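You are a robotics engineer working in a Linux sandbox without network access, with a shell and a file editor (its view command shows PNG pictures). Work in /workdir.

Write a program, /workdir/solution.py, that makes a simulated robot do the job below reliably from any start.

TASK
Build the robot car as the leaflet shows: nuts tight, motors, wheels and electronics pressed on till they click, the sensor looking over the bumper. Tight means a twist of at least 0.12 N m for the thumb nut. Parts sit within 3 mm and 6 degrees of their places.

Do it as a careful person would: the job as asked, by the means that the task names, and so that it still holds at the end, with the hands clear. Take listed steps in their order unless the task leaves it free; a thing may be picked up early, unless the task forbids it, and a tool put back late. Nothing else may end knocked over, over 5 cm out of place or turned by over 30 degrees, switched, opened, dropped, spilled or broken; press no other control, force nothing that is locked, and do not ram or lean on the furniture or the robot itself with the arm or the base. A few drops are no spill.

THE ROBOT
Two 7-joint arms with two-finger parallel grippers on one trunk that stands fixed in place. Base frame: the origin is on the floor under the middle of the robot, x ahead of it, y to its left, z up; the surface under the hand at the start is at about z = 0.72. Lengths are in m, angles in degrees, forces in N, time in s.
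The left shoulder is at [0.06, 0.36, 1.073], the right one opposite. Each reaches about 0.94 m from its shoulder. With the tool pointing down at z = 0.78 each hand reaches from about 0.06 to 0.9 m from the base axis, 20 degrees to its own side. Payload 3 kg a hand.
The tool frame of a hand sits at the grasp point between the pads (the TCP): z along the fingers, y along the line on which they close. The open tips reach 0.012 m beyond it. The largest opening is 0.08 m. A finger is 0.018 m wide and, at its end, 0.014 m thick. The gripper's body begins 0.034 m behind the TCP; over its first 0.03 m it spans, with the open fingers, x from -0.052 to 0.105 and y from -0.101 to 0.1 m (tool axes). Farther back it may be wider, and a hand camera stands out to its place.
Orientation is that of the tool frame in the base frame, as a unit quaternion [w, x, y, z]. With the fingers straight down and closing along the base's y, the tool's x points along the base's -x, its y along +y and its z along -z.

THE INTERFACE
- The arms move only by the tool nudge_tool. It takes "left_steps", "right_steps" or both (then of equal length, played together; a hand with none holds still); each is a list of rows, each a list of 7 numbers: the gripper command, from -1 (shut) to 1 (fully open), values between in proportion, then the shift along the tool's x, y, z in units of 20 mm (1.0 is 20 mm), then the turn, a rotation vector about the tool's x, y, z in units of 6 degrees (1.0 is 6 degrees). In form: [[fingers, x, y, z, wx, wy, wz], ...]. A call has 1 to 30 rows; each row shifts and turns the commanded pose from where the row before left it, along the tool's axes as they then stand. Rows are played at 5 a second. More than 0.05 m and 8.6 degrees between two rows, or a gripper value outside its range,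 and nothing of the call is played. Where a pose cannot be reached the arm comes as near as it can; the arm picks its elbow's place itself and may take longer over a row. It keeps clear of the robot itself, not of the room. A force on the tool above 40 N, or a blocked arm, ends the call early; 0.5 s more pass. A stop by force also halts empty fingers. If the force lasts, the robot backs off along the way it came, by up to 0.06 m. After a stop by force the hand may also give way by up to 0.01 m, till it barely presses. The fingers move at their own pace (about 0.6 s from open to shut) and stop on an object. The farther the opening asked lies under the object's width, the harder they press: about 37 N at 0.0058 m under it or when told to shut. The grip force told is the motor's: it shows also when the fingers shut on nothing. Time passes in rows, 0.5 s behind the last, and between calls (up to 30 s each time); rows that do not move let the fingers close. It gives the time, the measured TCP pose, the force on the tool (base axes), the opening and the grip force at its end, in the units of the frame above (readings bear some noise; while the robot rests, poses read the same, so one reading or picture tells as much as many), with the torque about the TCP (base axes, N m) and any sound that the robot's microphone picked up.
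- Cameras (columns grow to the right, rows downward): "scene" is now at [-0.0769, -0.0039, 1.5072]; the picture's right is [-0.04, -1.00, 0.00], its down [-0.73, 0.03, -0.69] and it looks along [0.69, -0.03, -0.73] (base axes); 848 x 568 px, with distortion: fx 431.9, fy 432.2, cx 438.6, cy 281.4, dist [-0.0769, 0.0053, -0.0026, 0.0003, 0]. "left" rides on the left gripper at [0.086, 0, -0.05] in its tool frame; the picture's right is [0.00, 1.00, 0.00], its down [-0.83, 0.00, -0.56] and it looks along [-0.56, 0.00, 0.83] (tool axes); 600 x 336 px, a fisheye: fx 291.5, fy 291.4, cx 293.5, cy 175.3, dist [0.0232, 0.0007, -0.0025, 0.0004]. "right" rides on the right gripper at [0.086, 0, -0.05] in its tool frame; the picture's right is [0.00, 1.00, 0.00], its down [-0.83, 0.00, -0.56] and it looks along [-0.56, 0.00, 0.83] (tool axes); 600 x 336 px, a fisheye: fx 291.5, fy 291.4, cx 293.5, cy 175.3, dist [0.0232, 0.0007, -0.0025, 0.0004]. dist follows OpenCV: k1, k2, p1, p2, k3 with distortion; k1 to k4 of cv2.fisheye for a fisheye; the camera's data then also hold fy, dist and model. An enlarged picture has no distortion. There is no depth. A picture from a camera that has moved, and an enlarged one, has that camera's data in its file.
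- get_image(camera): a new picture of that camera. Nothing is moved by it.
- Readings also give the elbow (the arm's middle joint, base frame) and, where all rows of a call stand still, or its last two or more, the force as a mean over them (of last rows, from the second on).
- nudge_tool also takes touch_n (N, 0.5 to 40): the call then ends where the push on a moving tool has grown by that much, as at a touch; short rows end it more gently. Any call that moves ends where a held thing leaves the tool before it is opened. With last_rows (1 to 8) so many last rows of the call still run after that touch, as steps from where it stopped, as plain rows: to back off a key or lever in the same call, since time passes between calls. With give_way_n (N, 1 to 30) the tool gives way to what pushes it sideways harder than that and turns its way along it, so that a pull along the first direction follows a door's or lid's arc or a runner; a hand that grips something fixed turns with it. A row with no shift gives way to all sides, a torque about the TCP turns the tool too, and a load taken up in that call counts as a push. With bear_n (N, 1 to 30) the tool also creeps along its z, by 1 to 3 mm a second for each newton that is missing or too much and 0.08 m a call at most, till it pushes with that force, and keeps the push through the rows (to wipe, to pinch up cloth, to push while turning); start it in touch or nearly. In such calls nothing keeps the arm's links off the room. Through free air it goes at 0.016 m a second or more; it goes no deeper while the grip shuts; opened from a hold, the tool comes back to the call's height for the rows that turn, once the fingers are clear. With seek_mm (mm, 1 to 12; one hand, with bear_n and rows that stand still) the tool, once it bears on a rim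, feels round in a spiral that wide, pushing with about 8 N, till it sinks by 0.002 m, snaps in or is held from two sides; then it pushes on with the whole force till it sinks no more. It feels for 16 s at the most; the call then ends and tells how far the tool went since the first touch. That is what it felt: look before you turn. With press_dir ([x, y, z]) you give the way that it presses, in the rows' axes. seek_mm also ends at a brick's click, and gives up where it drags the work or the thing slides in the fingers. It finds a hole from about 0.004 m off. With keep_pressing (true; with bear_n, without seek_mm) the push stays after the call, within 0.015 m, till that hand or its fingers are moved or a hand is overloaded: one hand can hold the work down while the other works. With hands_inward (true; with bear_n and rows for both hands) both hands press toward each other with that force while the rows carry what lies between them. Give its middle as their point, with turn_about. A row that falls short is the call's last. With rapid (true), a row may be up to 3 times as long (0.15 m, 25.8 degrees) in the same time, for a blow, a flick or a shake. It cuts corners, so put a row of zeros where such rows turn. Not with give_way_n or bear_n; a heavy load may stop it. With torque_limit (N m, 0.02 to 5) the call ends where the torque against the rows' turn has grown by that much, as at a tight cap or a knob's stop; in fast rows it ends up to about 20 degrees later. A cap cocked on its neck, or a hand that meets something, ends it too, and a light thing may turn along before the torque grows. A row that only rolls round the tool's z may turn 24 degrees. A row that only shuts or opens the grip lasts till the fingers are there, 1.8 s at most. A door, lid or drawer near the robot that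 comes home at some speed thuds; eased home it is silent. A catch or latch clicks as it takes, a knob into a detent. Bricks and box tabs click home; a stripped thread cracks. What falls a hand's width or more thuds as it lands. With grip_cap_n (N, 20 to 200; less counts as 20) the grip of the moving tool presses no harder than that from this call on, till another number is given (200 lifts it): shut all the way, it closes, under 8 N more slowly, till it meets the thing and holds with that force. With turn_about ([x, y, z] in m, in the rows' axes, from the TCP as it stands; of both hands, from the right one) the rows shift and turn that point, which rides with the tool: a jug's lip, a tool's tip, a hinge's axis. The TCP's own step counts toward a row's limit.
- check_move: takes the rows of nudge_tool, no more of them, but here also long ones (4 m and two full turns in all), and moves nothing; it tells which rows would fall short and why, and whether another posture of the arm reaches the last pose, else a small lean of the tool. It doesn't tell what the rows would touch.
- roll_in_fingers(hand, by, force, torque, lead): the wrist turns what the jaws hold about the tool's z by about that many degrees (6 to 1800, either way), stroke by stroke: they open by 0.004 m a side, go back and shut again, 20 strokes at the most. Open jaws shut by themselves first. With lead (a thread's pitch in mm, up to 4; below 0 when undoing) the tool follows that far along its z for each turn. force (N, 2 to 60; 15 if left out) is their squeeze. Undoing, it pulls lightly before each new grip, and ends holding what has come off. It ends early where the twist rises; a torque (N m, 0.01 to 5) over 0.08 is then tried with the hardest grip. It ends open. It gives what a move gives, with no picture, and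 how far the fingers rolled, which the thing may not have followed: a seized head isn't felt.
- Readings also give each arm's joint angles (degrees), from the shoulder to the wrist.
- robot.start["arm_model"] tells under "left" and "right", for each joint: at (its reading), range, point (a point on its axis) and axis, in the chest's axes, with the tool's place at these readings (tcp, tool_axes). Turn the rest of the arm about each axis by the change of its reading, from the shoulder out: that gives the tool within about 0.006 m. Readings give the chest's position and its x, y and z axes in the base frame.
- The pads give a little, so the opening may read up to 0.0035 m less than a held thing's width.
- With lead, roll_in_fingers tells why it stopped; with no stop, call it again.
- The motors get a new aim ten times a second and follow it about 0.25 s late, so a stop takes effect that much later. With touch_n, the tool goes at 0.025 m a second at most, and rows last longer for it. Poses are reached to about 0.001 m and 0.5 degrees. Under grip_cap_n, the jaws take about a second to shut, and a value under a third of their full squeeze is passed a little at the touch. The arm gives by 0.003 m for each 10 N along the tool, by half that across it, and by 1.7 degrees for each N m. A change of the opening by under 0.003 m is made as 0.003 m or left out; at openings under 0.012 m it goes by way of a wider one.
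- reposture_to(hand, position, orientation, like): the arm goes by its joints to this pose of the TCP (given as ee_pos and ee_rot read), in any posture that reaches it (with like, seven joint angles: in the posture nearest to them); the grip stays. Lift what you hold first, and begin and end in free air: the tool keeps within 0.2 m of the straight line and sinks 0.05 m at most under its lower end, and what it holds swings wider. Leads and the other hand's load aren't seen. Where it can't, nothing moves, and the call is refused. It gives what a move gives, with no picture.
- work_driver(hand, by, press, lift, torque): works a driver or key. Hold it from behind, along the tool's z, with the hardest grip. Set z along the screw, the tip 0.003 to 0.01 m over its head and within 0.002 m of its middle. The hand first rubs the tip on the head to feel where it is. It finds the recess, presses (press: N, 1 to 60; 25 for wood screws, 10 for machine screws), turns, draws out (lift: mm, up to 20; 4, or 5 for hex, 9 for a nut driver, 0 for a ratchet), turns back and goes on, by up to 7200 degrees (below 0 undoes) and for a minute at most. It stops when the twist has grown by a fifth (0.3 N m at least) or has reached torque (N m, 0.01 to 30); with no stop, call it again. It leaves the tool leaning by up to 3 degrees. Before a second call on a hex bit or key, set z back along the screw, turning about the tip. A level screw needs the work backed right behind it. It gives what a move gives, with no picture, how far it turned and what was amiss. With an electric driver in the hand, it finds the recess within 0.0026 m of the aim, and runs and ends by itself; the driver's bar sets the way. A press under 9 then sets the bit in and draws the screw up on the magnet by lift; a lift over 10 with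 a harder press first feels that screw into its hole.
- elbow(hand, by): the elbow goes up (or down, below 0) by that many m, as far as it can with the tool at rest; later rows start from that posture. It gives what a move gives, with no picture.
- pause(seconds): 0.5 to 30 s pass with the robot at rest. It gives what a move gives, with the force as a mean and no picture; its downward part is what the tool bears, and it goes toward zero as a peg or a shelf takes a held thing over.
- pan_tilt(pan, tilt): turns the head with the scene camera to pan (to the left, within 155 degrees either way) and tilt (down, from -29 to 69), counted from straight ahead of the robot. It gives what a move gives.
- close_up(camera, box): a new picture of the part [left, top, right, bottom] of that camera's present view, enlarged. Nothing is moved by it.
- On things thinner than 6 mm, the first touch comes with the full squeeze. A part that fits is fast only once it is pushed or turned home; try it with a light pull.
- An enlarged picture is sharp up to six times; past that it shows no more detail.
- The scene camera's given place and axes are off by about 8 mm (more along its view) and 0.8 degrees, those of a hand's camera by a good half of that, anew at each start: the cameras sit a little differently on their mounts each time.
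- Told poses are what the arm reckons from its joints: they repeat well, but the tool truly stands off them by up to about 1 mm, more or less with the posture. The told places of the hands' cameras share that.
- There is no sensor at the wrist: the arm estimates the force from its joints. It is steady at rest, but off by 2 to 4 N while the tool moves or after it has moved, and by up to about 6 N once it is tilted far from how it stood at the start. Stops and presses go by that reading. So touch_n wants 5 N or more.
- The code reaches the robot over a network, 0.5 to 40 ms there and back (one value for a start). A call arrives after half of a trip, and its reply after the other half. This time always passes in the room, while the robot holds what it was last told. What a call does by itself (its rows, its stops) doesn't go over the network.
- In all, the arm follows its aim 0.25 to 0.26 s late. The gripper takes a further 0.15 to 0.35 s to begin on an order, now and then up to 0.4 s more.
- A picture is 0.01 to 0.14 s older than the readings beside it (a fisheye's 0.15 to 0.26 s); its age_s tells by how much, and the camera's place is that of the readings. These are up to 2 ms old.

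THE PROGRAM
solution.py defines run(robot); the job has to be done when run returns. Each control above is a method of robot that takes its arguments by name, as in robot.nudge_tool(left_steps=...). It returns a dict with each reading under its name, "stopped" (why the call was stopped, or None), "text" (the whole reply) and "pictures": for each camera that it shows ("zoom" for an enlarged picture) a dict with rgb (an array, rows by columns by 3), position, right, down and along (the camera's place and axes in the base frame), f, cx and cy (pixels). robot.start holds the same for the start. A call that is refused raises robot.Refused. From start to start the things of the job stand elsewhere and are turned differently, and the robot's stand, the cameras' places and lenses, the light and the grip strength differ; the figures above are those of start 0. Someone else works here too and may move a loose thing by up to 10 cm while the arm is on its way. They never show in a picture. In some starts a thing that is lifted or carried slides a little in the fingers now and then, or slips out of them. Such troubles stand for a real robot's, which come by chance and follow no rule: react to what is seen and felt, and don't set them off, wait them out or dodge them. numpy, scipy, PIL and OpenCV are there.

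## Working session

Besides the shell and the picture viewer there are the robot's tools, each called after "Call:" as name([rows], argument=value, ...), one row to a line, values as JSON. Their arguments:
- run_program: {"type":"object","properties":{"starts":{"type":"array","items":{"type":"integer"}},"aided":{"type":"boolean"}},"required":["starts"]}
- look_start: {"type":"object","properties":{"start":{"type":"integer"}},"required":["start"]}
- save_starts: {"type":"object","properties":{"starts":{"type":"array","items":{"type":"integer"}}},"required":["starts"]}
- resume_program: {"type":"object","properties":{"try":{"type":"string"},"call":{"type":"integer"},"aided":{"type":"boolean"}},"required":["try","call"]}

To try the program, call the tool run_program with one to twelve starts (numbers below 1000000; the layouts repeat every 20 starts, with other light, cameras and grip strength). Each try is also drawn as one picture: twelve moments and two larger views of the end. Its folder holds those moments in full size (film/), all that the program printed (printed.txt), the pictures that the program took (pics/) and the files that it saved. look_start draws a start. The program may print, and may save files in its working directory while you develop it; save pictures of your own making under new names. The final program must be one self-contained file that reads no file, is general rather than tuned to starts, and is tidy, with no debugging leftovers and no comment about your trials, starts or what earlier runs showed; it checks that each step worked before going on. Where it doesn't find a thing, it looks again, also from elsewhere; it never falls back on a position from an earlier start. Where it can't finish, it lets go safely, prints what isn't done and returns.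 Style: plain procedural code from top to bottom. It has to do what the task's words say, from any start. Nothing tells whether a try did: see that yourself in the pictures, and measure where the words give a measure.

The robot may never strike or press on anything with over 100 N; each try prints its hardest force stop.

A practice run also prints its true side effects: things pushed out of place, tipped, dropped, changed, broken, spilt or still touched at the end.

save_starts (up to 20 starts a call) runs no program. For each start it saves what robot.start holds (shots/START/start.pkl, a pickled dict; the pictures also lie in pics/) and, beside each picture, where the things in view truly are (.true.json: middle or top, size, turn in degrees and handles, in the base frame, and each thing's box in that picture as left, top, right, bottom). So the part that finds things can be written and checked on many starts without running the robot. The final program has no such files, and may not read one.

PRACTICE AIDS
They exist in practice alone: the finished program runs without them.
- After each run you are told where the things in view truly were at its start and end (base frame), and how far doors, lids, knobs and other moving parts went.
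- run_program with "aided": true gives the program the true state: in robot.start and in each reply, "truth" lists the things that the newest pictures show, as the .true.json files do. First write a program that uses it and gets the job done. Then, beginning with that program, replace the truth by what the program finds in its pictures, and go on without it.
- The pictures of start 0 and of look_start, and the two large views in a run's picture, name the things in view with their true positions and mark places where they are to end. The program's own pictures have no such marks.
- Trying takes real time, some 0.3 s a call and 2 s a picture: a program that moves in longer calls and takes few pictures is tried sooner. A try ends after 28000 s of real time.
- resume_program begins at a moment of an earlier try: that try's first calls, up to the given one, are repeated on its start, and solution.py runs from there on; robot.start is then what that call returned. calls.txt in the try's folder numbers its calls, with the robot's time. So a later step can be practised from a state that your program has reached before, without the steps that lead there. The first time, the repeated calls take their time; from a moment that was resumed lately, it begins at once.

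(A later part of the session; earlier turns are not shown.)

```bash
cd /workdir; ls; ls src dev runs; wc -l src/*; cat src/a_shapes.py src/a_zparts.py
```

```text
dev
pics
runs
shots
solution.py
src
start0
dev:
cal1.py
cal2.py
cal2b.pkl
cal3.pkl
cal3.py
e2.py
e3.py
e4.py
e5.py
e6.py
fitparts.py
lib0.py
m8.py
meas.py
refit.py
sheet.py
tv.py
vis.py
z_cal.py

runs:
002_start1
003_start8
004_start8
005_start8
006_start8
007_start8
008_start12
008_start16
008_start26
008_start35
008_start38
008_start4
008_start7
008_start9
009_start22
009_start39
009_start44
009_start46
009_start48
009_start57

src:
a_shapes.py
a_zparts.py
b_vision.py
c_robot.py
d_find.py
  259 src/a_shapes.py
   24 src/a_zparts.py
  183 src/b_vision.py
  155 src/c_robot.py
  154 src/d_find.py
  775 total
"""Builds the robot car of the leaflet.

Every part is a small model of convex pieces. The head camera finds the parts by colour and outline, the hand cameras
measure them by fitting the models' edges, and a planner picks a grip that can be reached and touches nothing else.
Lengths are in mm and angles in degrees; a pose is a 4 x 4 matrix. In each part's own axes z is up and -x is the
car's front.
"""
import itertools

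import cv2
import numpy as np
from numpy.linalg import inv, norm
from scipy.optimize import least_squares
from scipy.spatial import ConvexHull
from scipy.spatial.transform import Rotation

HANDS = ("left", "right")
SIDE = {"left": 1, "right": -1}
UP = np.array([0.0, 0.0, 1.0])
PLATE_OVER_MAT = 28.0
MAT_OVER_TABLE = 20.0

# What is known of the robot and the table at present; filled by run().
now = {}


# ---------------------------------------------------------------- poses

def frame(shift=(0, 0, 0), turn=(0, 0, 0)):
    pose = np.eye(4)
    pose[:3, :3] = Rotation.from_rotvec(turn, degrees=True).as_matrix()
    pose[:3, 3] = shift
    return pose


def about(axis, angle):
    return frame(turn=np.eye(3)["xyz".index(axis)] * angle)


def apply(pose, points):
    return np.asarray(points, float) @ pose[:3, :3].T + pose[:3, 3]


def turn_of(pose):
    return Rotation.from_matrix(pose[:3, :3]).as_rotvec(degrees=True)


def placed(pose, position):
    pose = pose.copy()
    pose[:3, 3] = position
    return pose


def stepped(pose, step):
    """The pose shifted by step[:3] and turned by step[3:] about its own origin, both in the outer axes."""
    return placed(frame(turn=step[3:]) @ pose, pose[:3, 3] + step[:3])


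def step_between(start, end):
    return np.r_[end[:3, 3] - start[:3, 3], turn_of(end @ inv(start))]


def lifted(pose, height):
    return frame(UP * height) @ pose


DOWN = about("y", 180)


# ---------------------------------------------------------------- shapes

def outline(u0, u1, v0, v1, radius=0.0):
    if not radius:
        return np.array([[u0, v0], [u1, v0], [u1, v1], [u0, v1]], float)
    corners = ((u1 - radius, v1 - radius), (u0 + radius, v1 - radius), (u0 + radius, v0 + radius),
               (u1 - radius, v0 + radius))
    angles = [np.radians(np.linspace(0, 90, 6) + 90 * k) for k in range(4)]
    return np.vstack([corner + radius * np.c_[np.cos(a), np.sin(a)] for corner, a in zip(corners, angles)])


def circle(u, v, radius):
    angles = np.linspace(0, 2 * np.pi, 32 if radius > 4 else 16, endpoint=False)
    return np.c_[u + radius * np.cos(angles), v + radius * np.sin(angles)]


def level(flat, height, axis=2):
    return np.insert(np.asarray(flat, float), axis, height, axis=1)


def prism(flat, low, high, axis=2):
    return np.r_[level(flat, low, axis), level(flat, high, axis)]


def box(x0, x1, y0, y1, z0, z1, radius=0.0):
    return prism(outline(x0, x1, y0, y1, radius), z0, z1)


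def rod(u, v, profile, axis=2):
    return np.vstack([level(circle(u, v, radius), height, axis) for height, radius in profile])


def pocket(x0, x1, y0, y1, z0, z1):
    """Four walls with a lead-in at the top."""
    walls = []
    for axis, ends, span in ((1, (x0, x1), (y0, y1)), (0, (y0, y1), (x0, x1))):
        for end, inward in zip(ends, (1, -1)):
            section = [(end, z0), (end + 2 * inward, z0), (end + 2 * inward, z1 - 2.5), (end + 0.8 * inward, z1),
                       (end, z1)]
            walls.append(("soft", prism(section, *span, axis)))
    return walls


def mark(flat, height, axis=2, facing=1):
    return "mark", level(flat, height, axis), np.eye(3)[axis] * facing


def build(pieces):
    """Edges and solids of a shape. A 'hard' piece shows its creases, a 'soft' one only its silhouette, a 'plain' one
    shows nothing and only hides, and a 'mark' is a flat outline."""
    edges, solids, corners, wires = [], [], [], []
    for style, points, *facing in pieces:
        if style == "mark":
            edges += [(*a, *b, *facing[0], *facing[0], 1) for a, b in zip(points, np.roll(points, -1, 0))]
            wires.append(points)
            continue
        hull = ConvexHull(points)
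        planes = hull.equations
        solids.append(np.unique(planes.round(5), axis=0))
        corners.append(points[hull.vertices])
        for face, k in itertools.product(range(len(planes)), range(3)):
            other = hull.neighbors[face, k]
            bend = planes[face, :3] @ planes[other, :3]
            if other > face and bend < 0.99995:
                a, b = points[np.delete(hull.simplices[face], k)]
                wires.append(np.linspace(a, b, int(norm(b - a) / 4) + 2))
                if style != "plain":
                    edges.append((*a, *b, *planes[face, :3], *planes[other, :3], style == "hard" and bend < 0.6))
    edges = np.array(edges, float).reshape(-1, 13)
    points = np.unique(np.vstack(wires).round(2), axis=0)
    middle = (points.min(0) + points.max(0)) / 2
    return dict(a=edges[:, :3], b=edges[:, 3:6], faces=(edges[:, 6:9], edges[:, 9:12]), crease=edges[:, 12] > 0,
                solids=solids, corners=corners, points=points, middle=middle,
                radius=norm(points - middle, axis=1).max())


STUDS = [(x, y) for x in (78, -66) for y in (19, -19)]
STUD_TOP = 37.4


def chassis_shape():
    pieces = [("hard", box(-96, 96, -50, 50, -3.5, 0, 8.3)), mark(circle(-60, 0, 2.7), 0), mark(circle(36, 0, 2.7), 0)]
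    pieces += pocket(-53, -10.7, -36.7, 36.7, 0, 5.5)
    for x, y in STUDS:
        pieces += [("soft", rod(x, y, [(27.5, 2.5), (35.65, 2.5), (STUD_TOP, 1.4)])),
                   ("plain", rod(x, y, [(0, 2.3), (27.5, 2.3)])), mark(circle(x, y, 1.4), STUD_TOP + 0.01)]
    for y in (38, -38):
        pieces += pocket(14.5, 81, y - 11.85, y + 11.85, 0, 5.6) + [mark(outline(24, 60, y - 7.5, y + 7.5), 0)]
    pieces += [("soft", rod(-88, y, [(0, 2.45), (6.8, 2.45), (8.8, 1.45)])) for y in (32, -32)]
    return build(pieces)


def motor_shape(side):
    def can(x0, x1, radius, half):
        angles = np.linspace(-1, 1, 7) * np.arcsin(half / radius)
        arc = radius * np.c_[np.sin(angles), np.cos(angles)]
        return "soft", prism(np.r_[arc, -arc] + (0, 11.1), x0, x1, 0)

    shaft = [(side * y, radius) for y, radius in ((13.3, 2.75), (20.8, 2.75), (22.6, 1.75))]
    return build([("soft", prism(outline(-30.5, 5.9, 0, 22.2, 2.6), -9.45, 9.45, 1)),
                  can(5.9, 17.6, 11.1, 8.76), can(17.6, 30.75, 10, 7.74),
                  ("soft", rod(-19.5, 11.1, [(side * 9.45, 4.2), (side * 13.3, 4.2)], 1)),
                  ("soft", rod(-19.5, 11.1, shaft, 1)), mark(outline(-14, -1, -9.45, 9.45), 22.3)]
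                 + [mark(outline(-14, -1, 3, 22.2), 9.55 * s, 1, s) for s in (1, -1)])


def wheel_shape():
    """The hub's bore is on the side of -y."""
    half = [(12.75, 28.8), (11.55, 31.15), (7.75, 32.7)]
    return build([("soft", rod(0, 0, half + [(0, 33)] + [(-y, r) for y, r in half], 1)),
                  mark(circle(0, 0, 24.8), 12.8, 1), mark(circle(0, 0, 24.8), -12.8, 1, -1),
                  mark(circle(0, 0, 6.07), -12.8, 1, -1)])


def battery_shape():
    rings = [level(outline(-18.7 + k, 18.7 - k, k, 19.3 - k, 9.6 - k), y, 1)
             for y, k in ((-33.9, 1.2), (-32.7, 0), (32.7, 0), (33.9, 1.2))]
    return build([("soft", np.vstack(rings)), mark(outline(-8.5, 8.5, -22, 22), 19.35)])


def deck_shape():
    pieces = [("hard", box(-84, 84, -28, 28, 0, 3.4, 6))] + pocket(-48.8, -22.2, -8.42, 8.42, 3.4, 10)
    for s in (1, -1):
        pieces += [("soft", box(-55, 55, s * 25.7, s * 28, 3.4, 9.4))]
        pieces += [mark(circle(x, s * 19, 2.83), 3.4) for x in (-72, 72)]
        for x in (0, 52):
            pieces += [("hard", rod(x, s * 19, [(3.4, 2.95), (12.25, 2.95)])),
                       ("soft", rod(x, s * 19, [(12.25, 1.47), (15.7, 1.47), (17.2, 0.7)]))]
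    return build(pieces)


def servo_shape():
    return build([("hard", box(-11.3, 11.3, -5.9, 5.9, 0, 22.1)), ("hard", box(-16, 16, -5.9, 5.9, 15.1, 17.5)),
                  ("hard", rod(-5.5, 0, [(22.1, 5.9), (26, 5.9)])), ("soft", rod(1.45, 0, [(22.1, 2.8), (26, 2.8)])),
                  ("soft", rod(-5.5, 0, [(26, 2.43), (30, 2.43), (31.2, 1.63)]))])


def board_shape():
    return build([("hard", box(-30, 30, -24, 24, 0, 1.6, 3)), ("soft", box(-19.3, 19.3, 19.3, 23.75, 1.6, 10)),
                  ("soft", box(-14.25, 14.25, -23.75, -19.3, 1.6, 10)), ("soft", box(22.8, 30.15, -4.4, 4.4, 1.6, 4.8)),
                  mark(outline(-3, 9, -6, 6), 2.9), mark(circle(14, -11, 2.4), 7.6)]
                 + [mark(circle(x, y, 1.75), 1.6) for x in (26, -26) for y in (19, -19)])


def shield_shape():
    return build([("hard", box(-26, 26, -24, 24, 8.2, 9.86, 2.5)), ("soft", box(-17.7, 17.7, 20.2, 22.7, 9.86, 16.2)),
                  ("soft", box(-12.6, 12.6, -22.7, -20.2, 9.86, 16.2)), ("hard", box(-24.9, -16.9, -21, 21, 9.86, 18.9)),
                  ("soft", box(-5, 13, -10, 10, 9.86, 18.7)), ("plain", box(-17, 17, 21.1, 21.8, 0, 8.2)),
                  ("plain", box(-12, 12, -21.8, -21.1, 0, 8.2))]
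                 + [mark(circle(-20.9, y, 1.9), 19) for y in np.arange(-17.5, 18, 7)])


def sensor_shape():
    pieces = [("hard", box(-10.1, 10.1, -13, 13, 0, 6.7, 3)), ("hard", box(-0.55, 1, -22.4, 22.4, 8.7, 29.7)),
              ("hard", prism(outline(-23.4, 23.4, 8.3, 30.2, 1), 1, 5, 0))]
    for y in (13, -13):
        pieces += [("soft", rod(y, 19.2, [(-12.5, 8), (-0.55, 8)], 0)), mark(circle(y, 19.2, 6.4), -12.51, 0, -1)]
    return build(pieces)


def tube_shape(radius, height, bore):
    return build([("hard", rod(0, 0, [(0, radius), (height, radius)])), mark(circle(0, 0, bore), height),
                  mark(circle(0, 0, bore), 0, 2, -1)])


def finger_shape():
    """The finger on the side of +y, with its pad at y = 0."""
    return build([("plain", box(-9, 9, 0, 14.2, -6.1, 12)), ("plain", box(-10.5, 10.5, 11, 26, -34, -22)),
                  ("plain", np.r_[level(outline(-9, 9, 8.5, 14.2), -6.1), level(outline(-10.5, 10.5, 18, 26), -22)])])


def pads_shape(width):
    """The edges of both fingertips that the hand's camera sees."""
    lines = np.array([[(8.75, 9.4, -4.5), (8.75, 9.4, 8)], [(8.75, 2, 9.08), (8.75, 13, 9.08)],
                      [(8.75, 2, -6.09), (8.75, 8, -6.09)], [(-8.75, 1.5, -6.09), (-8.75, 7, -6.09)],
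                      [(8.75, 14.22, -3.5), (8.75, 14.22, 7)]]) + (0, width / 2, 0)
    return build([("mark", line * (1, s, 1), (1, 0, 0)) for line in lines for s in (1, -1)])


SHAPES = {
    "chassis": chassis_shape(), "red motor": motor_shape(1), "blue motor": motor_shape(-1), "wheel": wheel_shape(),
    "bumper": build([("hard", box(-6.5, 6.5, -45.9, 45.9, 0, 13.8, 5.2))]
                    + [mark(circle(0, y, 2.94), 13.8) for y in (32, -32)]),
    "battery": battery_shape(), "spacer": tube_shape(6.1, 26, 3.6), "deck": deck_shape(),
    "nut": tube_shape(8.85, 10.6, 2.58), "servo": servo_shape(), "board": board_shape(), "shield": shield_shape(),
    "sensor": sensor_shape(), "finger": finger_shape(),
    "palm": build([("plain", box(-25, 25, -101, 101, -110, -34)), ("plain", box(-52, -25, -18, 18, -85, -42)),
                   ("plain", box(25, 106, -15, 15, -95, -45)), ("plain", box(-50, 50, -50, 50, -230, -110))]),
    "cradle": build([("plain", box(-26, 26, -20, 20, -33, -18))]),
}

# colour, share: the colour that covers at least that share of the part in a picture; band: a second colour.
# period: the turn about the upright after which it looks the same. stands: the height of its origin over the mat.
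# grip: where the pads' middle goes (x, y), how low the fingertips, the ways that they may face, and the width there.
# lead: how far the part goes from where it first meets the car to its seat.
ALONG_Y, ALONG_X, ANY_WAY = (0, 180), (90, -90), range(0, 360, 15)
PARTS = {
    "chassis": dict(period=360),
    "deck": dict(colour="white", share=0.5, period=360, stands=0, grip=(0, 0, 1.2, ALONG_Y, 56), lead=11.4),
    "wheel": dict(colour="black", share=0.5, period=360, stands=33, grip=(0, 0, -7, ALONG_X, 66), lead=9),
    "battery": dict(colour="blue", share=0.3, period=180, stands=0, grip=(0, 0, 7, ALONG_Y, 67.8), lead=5.5),
    "board": dict(colour="green", share=0.2, period=360, stands=7.4, grip=(0, 0, -0.5, ALONG_Y, 48), lead=5),
    "shield": dict(colour="purple", share=0.08, period=360, stands=0, grip=(0, 0, 10.8, ALONG_Y, 45.4), lead=8.2),
    "bumper": dict(colour="black", share=0.6, period=180, stands=0, grip=(0, 0, 2.5, ALONG_X, 13), lead=8.8),
    "red motor": dict(colour="yellow", band="red", share=0.25, period=360, stands=0,
                      grip=(-2.5, 0, 7.5, ALONG_Y, 18.9), lead=5.6),
    "blue motor": dict(colour="yellow", band="blue", share=0.25, period=360, stands=0,
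                       grip=(-2.5, 0, 7.5, ALONG_Y, 18.9), lead=5.6),
    "servo": dict(colour="blue", share=0.4, period=360, stands=0, grip=(0, 0, 9, ALONG_Y, 11.8), lead=6.6),
    "sensor": dict(colour="white", share=0.2, period=360, stands=0, grip=(2, 0, 12, ALONG_Y, 46.8), lead=5),
    "spacer": dict(colour="black", share=0.6, period=1, stands=0, grip=(0, 0, 12, ANY_WAY, 12.2), lead=STUD_TOP),
    "nut": dict(colour="brass", share=0.25, period=1, stands=0, grip=(0, 0, 3, ANY_WAY, 17.7), lead=8),
}
COUNT = {"wheel": 2, "spacer": 4, "nut": 4}
```

```bash
cd /workdir; cat src/b_vision.py
```

```text
# ---------------------------------------------------------------- fitting shapes to pictures

def camera_pose(picture):
    axes = np.c_[picture["right"], picture["down"], picture["along"]]
    return frame(np.array(picture["position"]) * 1000, Rotation.from_matrix(axes).as_rotvec(degrees=True))


def view_of(picture, told, mount):
    """A picture made ready for fitting. 'told' is the camera's pose as the robot gives it, 'eye' the corrected one."""
    image = cv2.GaussianBlur(np.sqrt(picture["rgb"].astype(np.float32) / 255 + 0.01) * 255, (0, 0), 0.7)
    return dict(told=told, eye=told @ mount, f=picture["f"], rgb=picture["rgb"], image=image,
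                centre=np.array([picture["cx"], picture["cy"]]), blockers=[])


def project(view, points):
    seen = apply(inv(view["eye"]), points)
    return view["centre"] + view["f"] * seen[..., :2] / np.maximum(seen[..., 2:], 1)


def ray_point(view, pixel, height):
    """Where the ray of that pixel meets the level plane at that height."""
    ray = view["eye"][:3, :3] @ np.r_[(pixel - view["centre"]) / view["f"], 1]
    return view["eye"][:3, 3] + ray * (height - view["eye"][2, 3]) / ray[2]


def pixel_size(view, shape, pose):
    return max(apply(inv(view["eye"]) @ pose, shape["middle"])[2], 30) / view["f"]


def hidden(shape, eye, points, grow):
    rays = points - eye
    length = norm(rays, axis=1)
    result = np.zeros(len(points), bool)
    off_axis = norm(np.cross(rays, shape["middle"] - eye), axis=1) / length
    near = np.nonzero(off_axis < shape["radius"] + 2)[0]
    for planes in shape["solids"] if len(near) else ():
        slope = rays[near] @ planes[:, :3].T + 1e-9
        hit = -(planes[:, :3] @ eye + planes[:, 3] - grow) / slope
        enter, leave = np.where(slope < 0, hit, -np.inf).max(1), np.where(slope > 0, hit, np.inf).min(1)
        result[near] |= (enter < leave) & (enter * length[near] < length[near] - 0.25) & (leave > 0)
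    return result


def visible_edges(view, shape, pose, gap=4.0):
    """Points on the edges that the view should show: where they are, their pixels and the edges' normals there."""
    eye = apply(inv(pose), view["eye"][:3, 3])
    first, second = (((eye - shape["a"]) * face).sum(1) > 0 for face in shape["faces"])
    shown = (first != second) | (first & second & shape["crease"])
    a, b = shape["a"][shown], shape["b"][shown]
    span = project(view, apply(pose, b)) - project(view, apply(pose, a))
    lengths = np.clip(norm(span, axis=1), 1e-6, 2000)
    ends = np.r_[0, np.cumsum(lengths)]
    stops = np.arange(gap / 2, ends[-1], gap)
    edge = np.searchsorted(ends, stops) - 1
    local = a[edge] + (b - a)[edge] * ((stops - ends[edge]) / lengths[edge])[:, None]
    points = apply(pose, local)
    pixels = project(view, points)
    keep = ((pixels > 4) & (pixels < np.array(view["image"].shape[1::-1]) - 5)).all(1)
    keep[keep] = ~hidden(shape, eye, local[keep], -0.05)
    for other, where, grow in view["blockers"]:
        back = inv(where)
        keep[keep] = ~hidden(other, apply(back, view["eye"][:3, 3]), apply(back, points[keep]), grow)
    normals = span[edge[keep]][:, ::-1] * (-1, 1)
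    return points[keep], pixels[keep], normals / (norm(normals, axis=1)[:, None] + 1e-9)


def nearest_edges(image, pixels, normals, reach):
    """For each point, how far along its normal the picture's best edge lies, and how strong that is."""
    steps = np.arange(-reach - 1.5, reach + 1.51, 0.5)
    profile = 0
    for aside in (-1.5, 0, 1.5):
        at = (pixels + aside * normals[:, ::-1] * (1, -1))[:, None] + steps[None, :, None] * normals[:, None]
        profile += cv2.remap(image, at.astype(np.float32), None, cv2.INTER_LINEAR, borderMode=cv2.BORDER_REPLICATE) / 3
    slope, steps = norm(profile[:, 4:] - profile[:, :-4], axis=2), steps[3:-3]
    before, here, after = slope[:, :-2], slope[:, 1:-1], slope[:, 2:]
    merit = ((here >= before) & (here > after)) * here / (here + 15) * np.exp(-0.5 * (steps / reach) ** 2)
    best = np.arange(len(pixels)), merit.argmax(1)
    fine = 0.25 * (before - after)[best] / np.minimum((before - 2 * here + after)[best], -1e-6)
    found = merit[best] > 0
    return np.where(found, steps[best[1]] + fine, 0), np.where(found, here[best], 0)


def edge_equations(view, shape, pose, reach):
    """Weighted least-squares rows that tie a small step of the pose to the edges found within reach pixels."""
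    points, pixels, normals = visible_edges(view, shape, pose)
    if len(points) < 8:
        return np.zeros((0, 6)), np.zeros(0)
    offsets, strength = nearest_edges(view["image"], pixels, normals, reach)
    seen = apply(inv(view["eye"]), points)
    pull = np.c_[normals, -(normals * seen[:, :2]).sum(1) / seen[:, 2]] * (view["f"] / seen[:, 2:])
    pull = pull @ view["eye"][:3, :3].T
    noise = np.hypot(0.5, 0.15 / pixel_size(view, shape, pose)) * np.sqrt(max(len(points) / 60, 1))
    weight = np.clip(strength / 15, 0, 1) / np.sqrt(1 + (3 * offsets / reach) ** 2) / noise
    return np.c_[pull, np.radians(np.cross(points - pose[:3, 3], pull))] * weight[:, None], offsets * weight


def fit(views, shape, guess, spread, reach=2.5, start=None):
    """The pose that lays the shape's edges on those of the pictures. It keeps near the guess by spread (three shifts
    and three turns) and looks for edges up to reach mm away."""
    pose = guess if start is None else start
    stiffness = np.diag(1 / np.array(spread, float))
    for distance in np.geomspace(reach, min(reach, 0.5), 7):
        parts = [edge_equations(view, shape, pose, max(distance / pixel_size(view, shape, pose), 2)) for view in views]
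        rows = np.vstack([p[0] for p in parts] + [stiffness])
        wanted = np.concatenate([p[1] for p in parts] + [stiffness @ step_between(pose, guess)])
        pose = stepped(pose, np.linalg.lstsq(rows, wanted, rcond=None)[0])
    return pose


def edge_maps(image):
    """How clearly each pixel is an edge, from 0 to 1, for twelve directions of the edge's normal."""
    across, down = (cv2.Sobel(image, cv2.CV_32F, *order, scale=0.25) for order in ((1, 0), (0, 1)))
    xx, xy, yy = (cv2.GaussianBlur((a * b).sum(2), (0, 0), 0.8) for a, b in ((across, across), (across, down),
                                                                             (down, down)))
    noise = float(np.sqrt(np.median(xx + yy)))
    maps = []
    for angle in np.arange(12) * np.pi / 12:
        c, s = float(np.cos(angle)), float(np.sin(angle))
        along = np.maximum(c * c * xx + 2 * c * s * xy + s * s * yy, 0)
        clear = np.maximum(np.sqrt(along) - 2 * np.sqrt(np.maximum(xx + yy - along, 0)) - 0.5 * noise, 0)
        maps.append(clear / (clear + 2 * noise + 2))
    return np.array(maps)


def direction_bins(normals):
    return np.round(np.arctan2(normals[:, 1], normals[:, 0]) * 12 / np.pi).astype(int) % 12


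def shrunk(view, scale):
    """The view at a lower resolution, with its edge maps."""
    scale = min(1.0, 2 ** (np.round(2 * np.log2(scale)) / 2))
    sizes = view.setdefault("sizes", {})
    if scale not in sizes:
        image = cv2.resize(view["image"], None, fx=scale, fy=scale, interpolation=cv2.INTER_AREA)
        sizes[scale] = dict(image=image, maps=edge_maps(image))
    return dict(view, f=view["f"] * scale, centre=(view["centre"] + 0.5) * scale - 0.5, **sizes[scale])


def agreement(view, shape, pose):
    """How well the picture shows the shape at that pose, from 0 to 1."""
    small = shrunk(view, pixel_size(view, shape, pose) / 0.3)
    _, pixels, normals = visible_edges(small, shape, pose, 2.0)
    column, row = np.round(pixels).astype(int).T
    return small["maps"][direction_bins(normals), row, column].sum() / max(len(pixels), 30)


def search(view, shape, guesses, reach, keep=1):
    """Slides each guessed pose over the picture by up to reach mm; the best few, moved level to where they match."""
    small = shrunk(view, pixel_size(view, shape, guesses[0]) / max(shape["radius"] / 50, 0.5))
    limit = int(reach / pixel_size(small, shape, guesses[0])) + 1
    maps = np.pad(small["maps"], ((0, 0), (limit, limit), (limit, limit)))
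    windows = np.lib.stride_tricks.sliding_window_view(maps, (2 * limit + 1,) * 2, (1, 2))
    found = []
    for pose in guesses:
        _, pixels, normals = visible_edges(small, shape, pose)
        column, row = np.round(pixels).astype(int).T
        votes = cv2.GaussianBlur(windows[direction_bins(normals), row, column].sum(0), (0, 0), 0.7)
        shift = np.array(np.unravel_index(votes.argmax(), votes.shape))[::-1] - limit
        middle = apply(pose, shape["middle"])
        moved = ray_point(small, project(small, middle) + shift, middle[2]) - middle
        found.append((votes.max() / (len(pixels) + 10), frame(moved) @ pose))
    return [pose for _, pose in sorted(found, key=lambda f: -f[0])[:keep]]


def locate(view, shape, guesses, spread, reach, keep=1):
    """The best match near the guesses, as (agreement, pose)."""
    poses = [fit([view], shape, pose, spread) for pose in search(view, shape, guesses, reach, keep)]
    return max(((agreement(view, shape, pose), pose) for pose in poses), key=lambda f: f[0])


def fit_mount(sightings, car, car_spread, mount_spread):
    """The chassis' pose and the camera's error on its mount that explain where each view shows the chassis."""
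    sure = [np.linalg.qr(edge_equations(view, SHAPES["chassis"], seen, 2)[0], "r") for view, seen in sightings]

    def misfit(x):
        pose, mount = stepped(car, x[:6]), frame(x[6:9], x[9:])
        return np.concatenate([weight @ step_between(seen, view["eye"] @ inv(view["told"] @ mount) @ pose)
                               for weight, (view, seen) in zip(sure, sightings)] + [x / np.r_[car_spread, mount_spread]])

    x = least_squares(misfit, least_squares(misfit, np.zeros(12)).x, loss="soft_l1", f_scale=3).x
    return stepped(car, x[:6]), frame(x[6:9], x[9:])
```

```bash
cd /workdir; cat src/c_robot.py src/d_find.py; cat dev/tv.py; cat /tmp/t7.py
```

```text
# ---------------------------------------------------------------- moving and taking pictures

def remember(reply):
    """Keeps a reply's readings. The tool's pose is that of the fingers, in axes on which both arms agree."""
    for hand in HANDS:
        if hand + "_ee_pos" in reply:
            w, x, y, z = reply[hand + "_ee_rot"]
            told = frame(np.array(reply[hand + "_ee_pos"]) * 1000, Rotation.from_quat([x, y, z, w]).as_rotvec(True))
            now["tool"][hand] = now["base"][hand] @ told @ now["tips"][hand]
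            now["width"][hand] = reply[hand + "_width"] * 1000
            now["force"][hand] = np.array(reply.get(hand + "_mean force", reply[hand + "_ft_force"]))
    return reply


def call(control, **arguments):
    return remember(getattr(now["robot"], control)(**arguments))


def shoulder(hand):
    start = now["robot"].start
    return (np.array(start["chest position"]) + now["arm"][hand]["point"][0]) * 1000


def stretch(hand, pose):
    """The distance from the shoulder to the wrist for this pose of the tool."""
    arm = apply(pose, (0, 0, -207)) - shoulder(hand)
    along = arm @ pose[:3, 2]
    return np.hypot(np.sqrt(arm @ arm - along ** 2) - 88, along)


def twist(hand, pose):
    """How far the last joint stands from the middle of its range, and the tool's heading counted without wrapping."""
    arm = apply(pose, (0, 0, -207)) - shoulder(hand)
    middle = np.degrees(np.arctan2(arm[1], arm[0])) - 45 * SIDE[hand]
    heading = np.degrees(np.arctan2(-pose[0, 1] - pose[1, 0], pose[1, 1] - pose[0, 0]))
    off = (heading - middle + 180) % 360 - 180
    return off, middle + off


def reachable(hand, pose):
    return 230 < stretch(hand, pose) < 712 and abs(twist(hand, pose)[0]) < 155


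def row(hand, step=np.zeros(6)):
    return [float(v) for v in (now["opening"][hand] / 40 - 1, *(step[:3] / 20), *(step[3:] / 6))]


def rows_through(hand, poses):
    told = [pose @ inv(now["tips"][hand]) for pose in poses]
    return [row(hand, step_between(np.eye(4), inv(a) @ b)) for a, b in zip(told, told[1:])]


def line(hand, start, goal, pace):
    """Poses along a straight line, with the wrist turning the way that keeps it off its stop."""
    yaw = twist(hand, goal)[1] - twist(hand, start)[1]
    lean = turn_of(about("z", -yaw) @ goal @ inv(start))
    shift = goal[:3, 3] - start[:3, 3]
    count = int(max(norm(shift) / pace, (abs(yaw) + norm(lean)) / 8)) + 1
    return [placed(about("z", yaw * t) @ frame(turn=lean * t) @ start, start[:3, 3] + shift * t)
            for t in np.arange(1, count + 1) / count]


def play(hand, rows, **options):
    for first in range(0, len(rows), 30):
        reply = call("nudge_tool", **{hand + "_steps": rows[first:first + 30]}, **options)
        if reply["stopped"]:
            break
    return reply


def move(hand, *goals, pace=45, rest=2, **options):
    """Goes through the poses in turn and rests for so many rows."""
    poses = [now["tool"][hand]]
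    for goal in goals:
        poses += line(hand, poses[-1], goal, pace)
    return play(hand, rows_through(hand, poses) + [row(hand)] * rest, **options)


def settle(hand, goal):
    """Goes to the pose as exactly as the arm can."""
    for _ in range(4):
        miss = np.abs(step_between(now["tool"][hand], goal))
        if miss[:3].max() < 0.55 and miss[3:].max() < 0.35:
            break
        move(hand, goal)
    return norm(step_between(now["tool"][hand], goal)[:3]) < 2


def set_opening(hand, opening, **options):
    now["opening"][hand] = float(np.clip(opening, 0, 80))
    return play(hand, [row(hand)] * 6, **options)


def cross(hand, goal):
    """Up over everything on the mat, across, and down to the pose."""
    start, height = now["tool"][hand], now["car"][2, 3] + now["clearance"]
    ends = [lifted(pose, max(height - pose[2, 3], 0)) for pose in (start, goal)]
    far = norm(goal[:2, 3] - start[:2, 3]) > 15 or norm(step_between(start, goal)[3:]) > 10
    reply = move(hand, *ends * int(far), goal)
    if reply["stopped"]:
        raise RuntimeError(f"the {hand} hand was stopped on its way: {reply['stopped']}")


def park(hand):
    """To the hand's own side, out of the head camera's view."""
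    spot = placed(DOWN, shoulder(hand) + (340, 130 * SIDE[hand], -40))
    if norm(now["tool"][hand][:3, 3] - spot[:3, 3]) > 20:
        cross(hand, spot)


def travel(hand, goal):
    for other in HANDS:
        if other != hand:
            park(other)
    cross(hand, goal)


def fingers(tool, width):
    return [(SHAPES["finger"], tool @ about("z", angle) @ frame((0, width / 2, 0))) for angle in (0, 180)]


def snap(camera, points, margin=8):
    """An enlarged picture of those points."""
    wide = now["wide"][camera]
    eye = camera_pose(wide) if camera == "scene" else now["tool"][camera] @ now["lens"][camera]
    seen = apply(inv(eye @ now["mount"][camera]), points)
    aside = norm(seen[:, :2], axis=1) + 1e-9
    angle = np.minimum(np.arctan2(aside, seen[:, 2]), 1.2)
    radius = angle if wide.get("model") == "fisheye" else np.tan(angle) * (1 + wide["dist"][0] * angle ** 2)
    pixels = (wide["cx"], wide["cy"]) + wide["f"] * seen[:, :2] * (radius / aside)[:, None]
    size, spare = np.array(wide["rgb"].shape[1::-1]), margin * wide["f"] / norm(seen, axis=1).min()
    low, high = np.clip(pixels.min(0) - spare, 0, size), np.clip(pixels.max(0) + spare, 0, size)
    half = np.maximum((high - low) / 2, 45)
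    centre = np.clip((low + high) / 2, half, size - half)
    reply = call("close_up", camera=camera, box=[int(v) for v in (*(centre - half), *(centre + half))])
    picture = reply["pictures"]["zoom"]
    return view_of(picture, now["base"][camera] @ camera_pose(picture), now["mount"][camera])


def look(camera, shape, pose, apart=(), margin=8):
    """A picture of the shape at that pose, with the fingers and the other things noted as what may hide it."""
    view = snap(camera, apply(pose, shape["points"]), margin)
    view["blockers"] = [(SHAPES[thing["kind"]], pose_of(thing), 0.4) for thing in now["things"]
                        if not any(thing is other for other in apart)]
    if camera in HANDS:
        view["blockers"] += [(*finger, 0.8) for finger in fingers(now["tool"][camera], now["width"][camera])]
    return view


def pose_of(thing):
    """A thing's 'pose' counts from the hand or the thing that it is 'on', or else from the base."""
    on = thing["on"]
    return thing["pose"] if on is None else (now["tool"][on] if on in HANDS else pose_of(on)) @ thing["pose"]


# ---------------------------------------------------------------- finding the car and the parts

# Ranges of hue, saturation and value once the picture is balanced so that the mat has MAT_COLOUR.
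MAT_COLOUR = np.array([85, 125, 170], np.float32)
COLOURS = {
    "orange": ((4, 28), (0.6, 1), (110, 999)), "yellow": ((52, 88), (0.28, 1), (80, 999)),
    "brass": ((33, 52), (0.5, 1), (80, 215)), "black": ((0, 360), (0, 1), (0, 84)),
    "blue": ((212, 238), (0.62, 1), (50, 999)), "white": ((0, 360), (0, 0.25), (110, 999)),
    "green": ((125, 185), (0.22, 1), (20, 130)), "purple": ((250, 325), (0.15, 1), (15, 110)),
    "red": ((0, 12), (0.55, 1), (100, 999)),
}


def colour_mask(view, colour):
    if "hsv" not in view:
        balanced = cv2.GaussianBlur(view["rgb"].astype(np.float32), (0, 0), 1) * MAT_COLOUR / mat_colour(view)
        view["hsv"] = cv2.cvtColor(balanced, cv2.COLOR_RGB2HSV)
    return cv2.inRange(view["hsv"], *np.array(COLOURS[colour], float).T.copy()) > 0


def mat_colour(view):
    rgb = view["rgb"].astype(np.float32)
    bluish = (rgb[..., 2] > 1.2 * rgb[..., 0] + 5) & (rgb[..., 1] > 60)
    return np.median(rgb[bluish], axis=0) if bluish.mean() > 0.01 else MAT_COLOUR


def silhouette(view, shape, pose):
    mask = np.zeros(view["rgb"].shape[:2], np.uint8)
    for corners in shape["corners"]:
        cv2.fillConvexPoly(mask, cv2.convexHull(project(view, apply(pose, corners)).round().astype(np.int32)), 1)
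    return mask > 0


def colour_spots(mask, size, count):
    """The pixels round which the mask is densest for a thing of that radius in pixels, best first."""
    scale = min(1.0, 5 / size)
    small = cv2.resize(mask.astype(np.float32), None, fx=scale, fy=scale, interpolation=cv2.INTER_AREA)
    dense = cv2.GaussianBlur(small, (0, 0), 0.45 * size * scale) - cv2.GaussianBlur(small, (0, 0), 1.1 * size * scale)
    rows, columns = np.nonzero((dense > 0.015) & (dense == cv2.dilate(dense, np.ones((5, 5)))))
    order = np.argsort(-dense[rows, columns])[:count]
    return (np.c_[columns, rows][order] + 0.5) / scale - 0.5


def headings(kind):
    """Turns about the upright, close enough together for the search."""
    return [about("z", angle) for angle in np.arange(0, PARTS[kind]["period"], 6)]


def find_chassis():
    """The chassis as the head camera sees it; the head looks about if it has to."""
    pan, tilt = now["robot"].start["head pan, tilt"]
    for aside in (0, 35, -35):
        if aside:
            call("pan_tilt", pan=pan + aside, tilt=tilt)
        wide = now["wide"]["scene"] = call("get_image", camera="scene")["pictures"]["scene"]
        whole = view_of(wide, camera_pose(wide), np.eye(4))
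        for spot in colour_spots(colour_mask(whole, "orange"), 30, 3):
            middle = frame(ray_point(whole, spot, now["car"][2, 3]))
            view = snap("scene", apply(middle, box(-110, 110, -110, 110, 0, 1)), 25)
            match, pose = locate(view, SHAPES["chassis"], [middle @ turn for turn in headings("chassis")],
                                 (20, 20, 20, 0.5, 0.5, 3), 50, 4)
            if match > 0.4:
                return view, pose
    raise RuntimeError("the chassis was not found")


def calibrate_hand(hand):
    """Looks at the chassis from several sides to learn how the camera sits, then at the fingers to learn where they
    are. Returns the chassis' pose as this arm reckons it."""
    shape, side, car, sightings = SHAPES["chassis"], SIDE[hand], now["car"], []
    ahead = placed(np.eye(4), car[:3, 3])
    for x, y, z, yaw in ((-70, 20, 170, 0), (-70, 120, 150, 0), (20, 70, 150, -80), (-10, 40, 160, -140),
                         (-70, -30, 160, 40), (-70, -90, 150, 0), (-120, 10, 115, 0)):
        goal = ahead @ frame((x, y * side, z), (0, 0, yaw * side)) @ DOWN
        while stretch(hand, goal) > 700:
            goal[:3, 3] += (shoulder(hand) - goal[:3, 3]) * (0.02, 0.02, 0)
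        travel(hand, goal)
        view = look(hand, shape, car, margin=15 if sightings else 45)
        guesses = [stepped(car, (0, 0, dz, 0, 0, a)) for dz in (-10, 0, 10) for a in (-3, 0, 3)]
        match, seen = locate(view, shape, guesses, (20, 20, 20, 1, 1, 3), 25 if sightings else 50)
        seen = fit([view], shape, seen, (20, 20, 20, 1, 1, 3))
        if match > 0.4:
            car = car if sightings else placed(about("z", turn_of(seen)[2]), seen[:3, 3])
            sightings.append((view, seen))
    if len(sightings) < 5:
        raise RuntimeError(f"the {hand} camera did not see the chassis well enough")
    car, now["mount"][hand] = fit_mount(sightings, car, (20, 20, 20, 0.1, 0.1, 5), (8, 8, 8, 0.6, 0.6, 0.6))
    set_opening(hand, 45)
    tool, pads = now["tool"][hand], pads_shape(now["width"][hand])
    view = snap(hand, apply(tool, pads["points"]))
    match, seen = locate(view, pads, [tool], (3, 3, 3, 0.02, 0.02, 0.02), 3)
    if match > 0.4:
        now["tips"][hand] = frame((inv(tool) @ seen)[:3, 3])
        now["tool"][hand] = tool @ now["tips"][hand]
    return car


def calibrate():
    """Brings the three cameras and both arms to agree on where the chassis is."""
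    for hand in HANDS:
        park(hand)
    view, seen = find_chassis()
    now["car"] = seen
    cars = {}
    for hand in HANDS:
        cars[hand] = now["car"] = calibrate_hand(hand)
    mean = stepped(cars["left"], step_between(cars["left"], cars["right"]) / 2)
    now["car"] = placed(about("z", turn_of(mean)[2]), mean[:3, 3])
    for hand in HANDS:
        now["base"][hand] = now["car"] @ inv(cars[hand])
        now["tool"][hand] = now["base"][hand] @ now["tool"][hand]
    now["mount"]["scene"] = fit_mount([(view, seen)], now["car"], [0.01] * 6, (10, 10, 20, 1, 1, 1))[1]
    now["things"].append(dict(kind="chassis", pose=now["car"], on=None))


def floor_at(point):
    """The height of the mat, or of the table beside it."""
    x, y, _ = apply(inv(now["car"]), point)
    return now["car"][2, 3] - PLATE_OVER_MAT - MAT_OVER_TABLE * (not (-205 < x < 117 and abs(y) < 310))


def overview():
    """Two pictures of the mat's halves from the head."""
    for hand in HANDS:
        park(hand)
    return [snap("scene", apply(now["car"], box(-230, 130, -30 * side, 350 * side, -30, 20)), 0) for side in (1, -1)]


def find(views, kind):
    """The best sighting of a part of that kind that is not a known thing, as (agreement, pose), or None."""
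    shape, part, found = SHAPES[kind], PARTS[kind], []
    for view in views:
        free = np.ones(view["rgb"].shape[:2], np.uint8)
        view["blockers"] = [(SHAPES[thing["kind"]], pose_of(thing), 0.4) for thing in now["things"]]
        for other, pose, _ in view["blockers"]:
            free[silhouette(view, other, pose)] = 0
        mask = colour_mask(view, part["colour"]) & (cv2.erode(free, np.ones((5, 5))) > 0)
        rest = lifted(np.eye(4), part["stands"])
        height = apply(rest, shape["middle"])[2]
        for spot in colour_spots(mask, shape["radius"] / pixel_size(view, SHAPES["chassis"], now["car"]), 5):
            floor = floor_at(ray_point(view, spot, now["car"][2, 3] - PLATE_OVER_MAT + height))
            middle = ray_point(view, spot, floor + height)
            if apply(inv(now["car"]), middle)[0] > 140:
                continue
            guesses = [frame(middle) @ turn @ frame(-shape["middle"]) for turn in headings(kind)]
            match, pose = locate(view, shape, guesses, (5, 5, 0.3, 0.1, 0.1, 4), 5 + shape["radius"] / 3, 4)
            inside = silhouette(view, shape, pose)
            share = mask[inside].sum() / max(inside.sum(), 1)
            banded = "band" not in part or colour_mask(view, part["band"])[inside].sum() > 0.05 * inside.sum()
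            if share > part["share"] and banded:
                found.append((match, pose))
    return max(found, key=lambda f: f[0], default=None)
import os; os.environ['OMP_NUM_THREADS']='1'; os.environ['OPENBLAS_NUM_THREADS']='1'
import glob,pickle,time,sys,re
for f in sorted(glob.glob('/workdir/src/[a-y]_*.py')): exec(compile(open(f).read(),f,'exec'))
np.set_printoptions(precision=2,suppress=True,linewidth=200)
def v6(M): return np.r_[M[:3,3],turn_of(M)]
def draw(v,items,gain=1.2,gap=4):
    im=(255*(v['rgb']/255.)**(1/gain)).astype(np.uint8)
    for k,(sh,p) in enumerate(items):
        for x,y in visible_edges(v,SHAPES[sh] if isinstance(sh,str) else sh,p,gap)[1]:
            cv2.circle(im,(int(round(x*8)),int(round(y*8))),6,((0,255,0),(255,0,255),(255,255,0),(0,255,255))[k%4],-1,cv2.LINE_AA,3)
    return im
def save(ims,path,cols=3,scale=1):
    ims=[cv2.resize(i,None,fx=scale,fy=scale,interpolation=cv2.INTER_AREA) for i in ims]
    H=max(i.shape[0] for i in ims);W=max(i.shape[1] for i in ims)
    o=np.zeros((H*((len(ims)+cols-1)//cols),W*min(cols,len(ims)),3),np.uint8)
    for k,i in enumerate(ims): o[(k//cols)*H:(k//cols)*H+i.shape[0],(k%cols)*W:(k%cols)*W+i.shape[1]]=i
    cv2.imwrite(path,o[...,::-1])
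KIT=[('wheel',(611,208,773),0),('wheel',(611,-328,773),180),('red motor',(612,125,740),0),('blue motor',(612,-245,740),0),('battery',(522,195,740),0),('servo',(448.4,225,740),0),('sensor',(444.7,172,740),90),('bumper',(377,165,740),0),
 ('spacer',(522,115,740),0),('spacer',(492,70,740),0),('spacer',(462,115,740),0),('spacer',(432,70,740),0),('nut',(385,18,740),0),('nut',(385,-34,740),0),('nut',(385,-86,740),0),('nut',(385,-138,740),0),('deck',(445,-328,740),0),('board',(502,-230,747.4),0),('shield',(402,-230,740),0)]
def kit(C): return [(k,frame(np.array(p)-(531,-60,768)+C,(0,0,a))) for k,p,a in KIT]
def sil(v,sh,p):
    m=np.zeros(v['rgb'].shape[:2],np.uint8)
    for c in sh['corners']: cv2.fillConvexPoly(m,cv2.convexHull(np.round(project(v,apply(p,c))).astype(np.int32)),1)
    return m>0
exec(open('/workdir/dev/tv.py').read())
V=lambda l,m=np.eye(4): view_of(l['pic'],camera_pose(l['pic']),m)
for f in sorted(glob.glob('/workdir/runs/008_*/log.pkl')):
    D=pickle.load(open(f,'rb')); L=D['log']; C=frame(D['C']); sh=SHAPES['chassis']; t0=time.time()
    whole=V(L[0]); sp=colour_spots(colour_mask(whole,'orange'),30,3); mid=frame(ray_point(whole,sp[0],768))
    v=V([l for l in L if l['name']=='cal'][0]); m,p=locate(v,sh,[mid@t for t in headings('chassis')],(20,20,20,.5,.5,3),50,4)
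    mount=fit_mount([(v,p)],C,[.01]*6,(10,10,20,1,1,1))[1]
    now.update(car=C,things=[dict(kind='chassis',pose=C,on=None)]); K=kit(D['C'])
    w=V(L[1],mount); s=f'{f[14:26]} {len(sp)} {m:.2f} {time.time()-t0:.1f}s |'; extra=''
    for kind in list(PARTS)[1:]:
        for n in range(COUNT.get(kind,1)):
            r=find([w],kind)
            if r is None: s+=f' {kind} NONE'; continue
            e=min((step_between(p,r[1]) for k,p in K if k==kind),key=lambda e:norm(e[:3])); 
            a=abs((e[5]+PARTS[kind]['period']/2)%PARTS[kind]['period']-PARTS[kind]['period']/2)
            s+=f' {kind[:4]} {r[0]:.2f}'+(f' BAD{e.round()}' if norm(e[:3])>3 or a>3 else '')
            now['things'].append(dict(kind=kind,pose=r[1],on=None))
    for kind in list(PARTS)[1:]:
        r=find([w],kind)
        if r: extra+=f' {kind} {r[0]:.2f} {(inv(C)@r[1])[:2,3].round()}'
    print(s,f'{time.time()-t0:.0f}s','\n    false:',extra)
```

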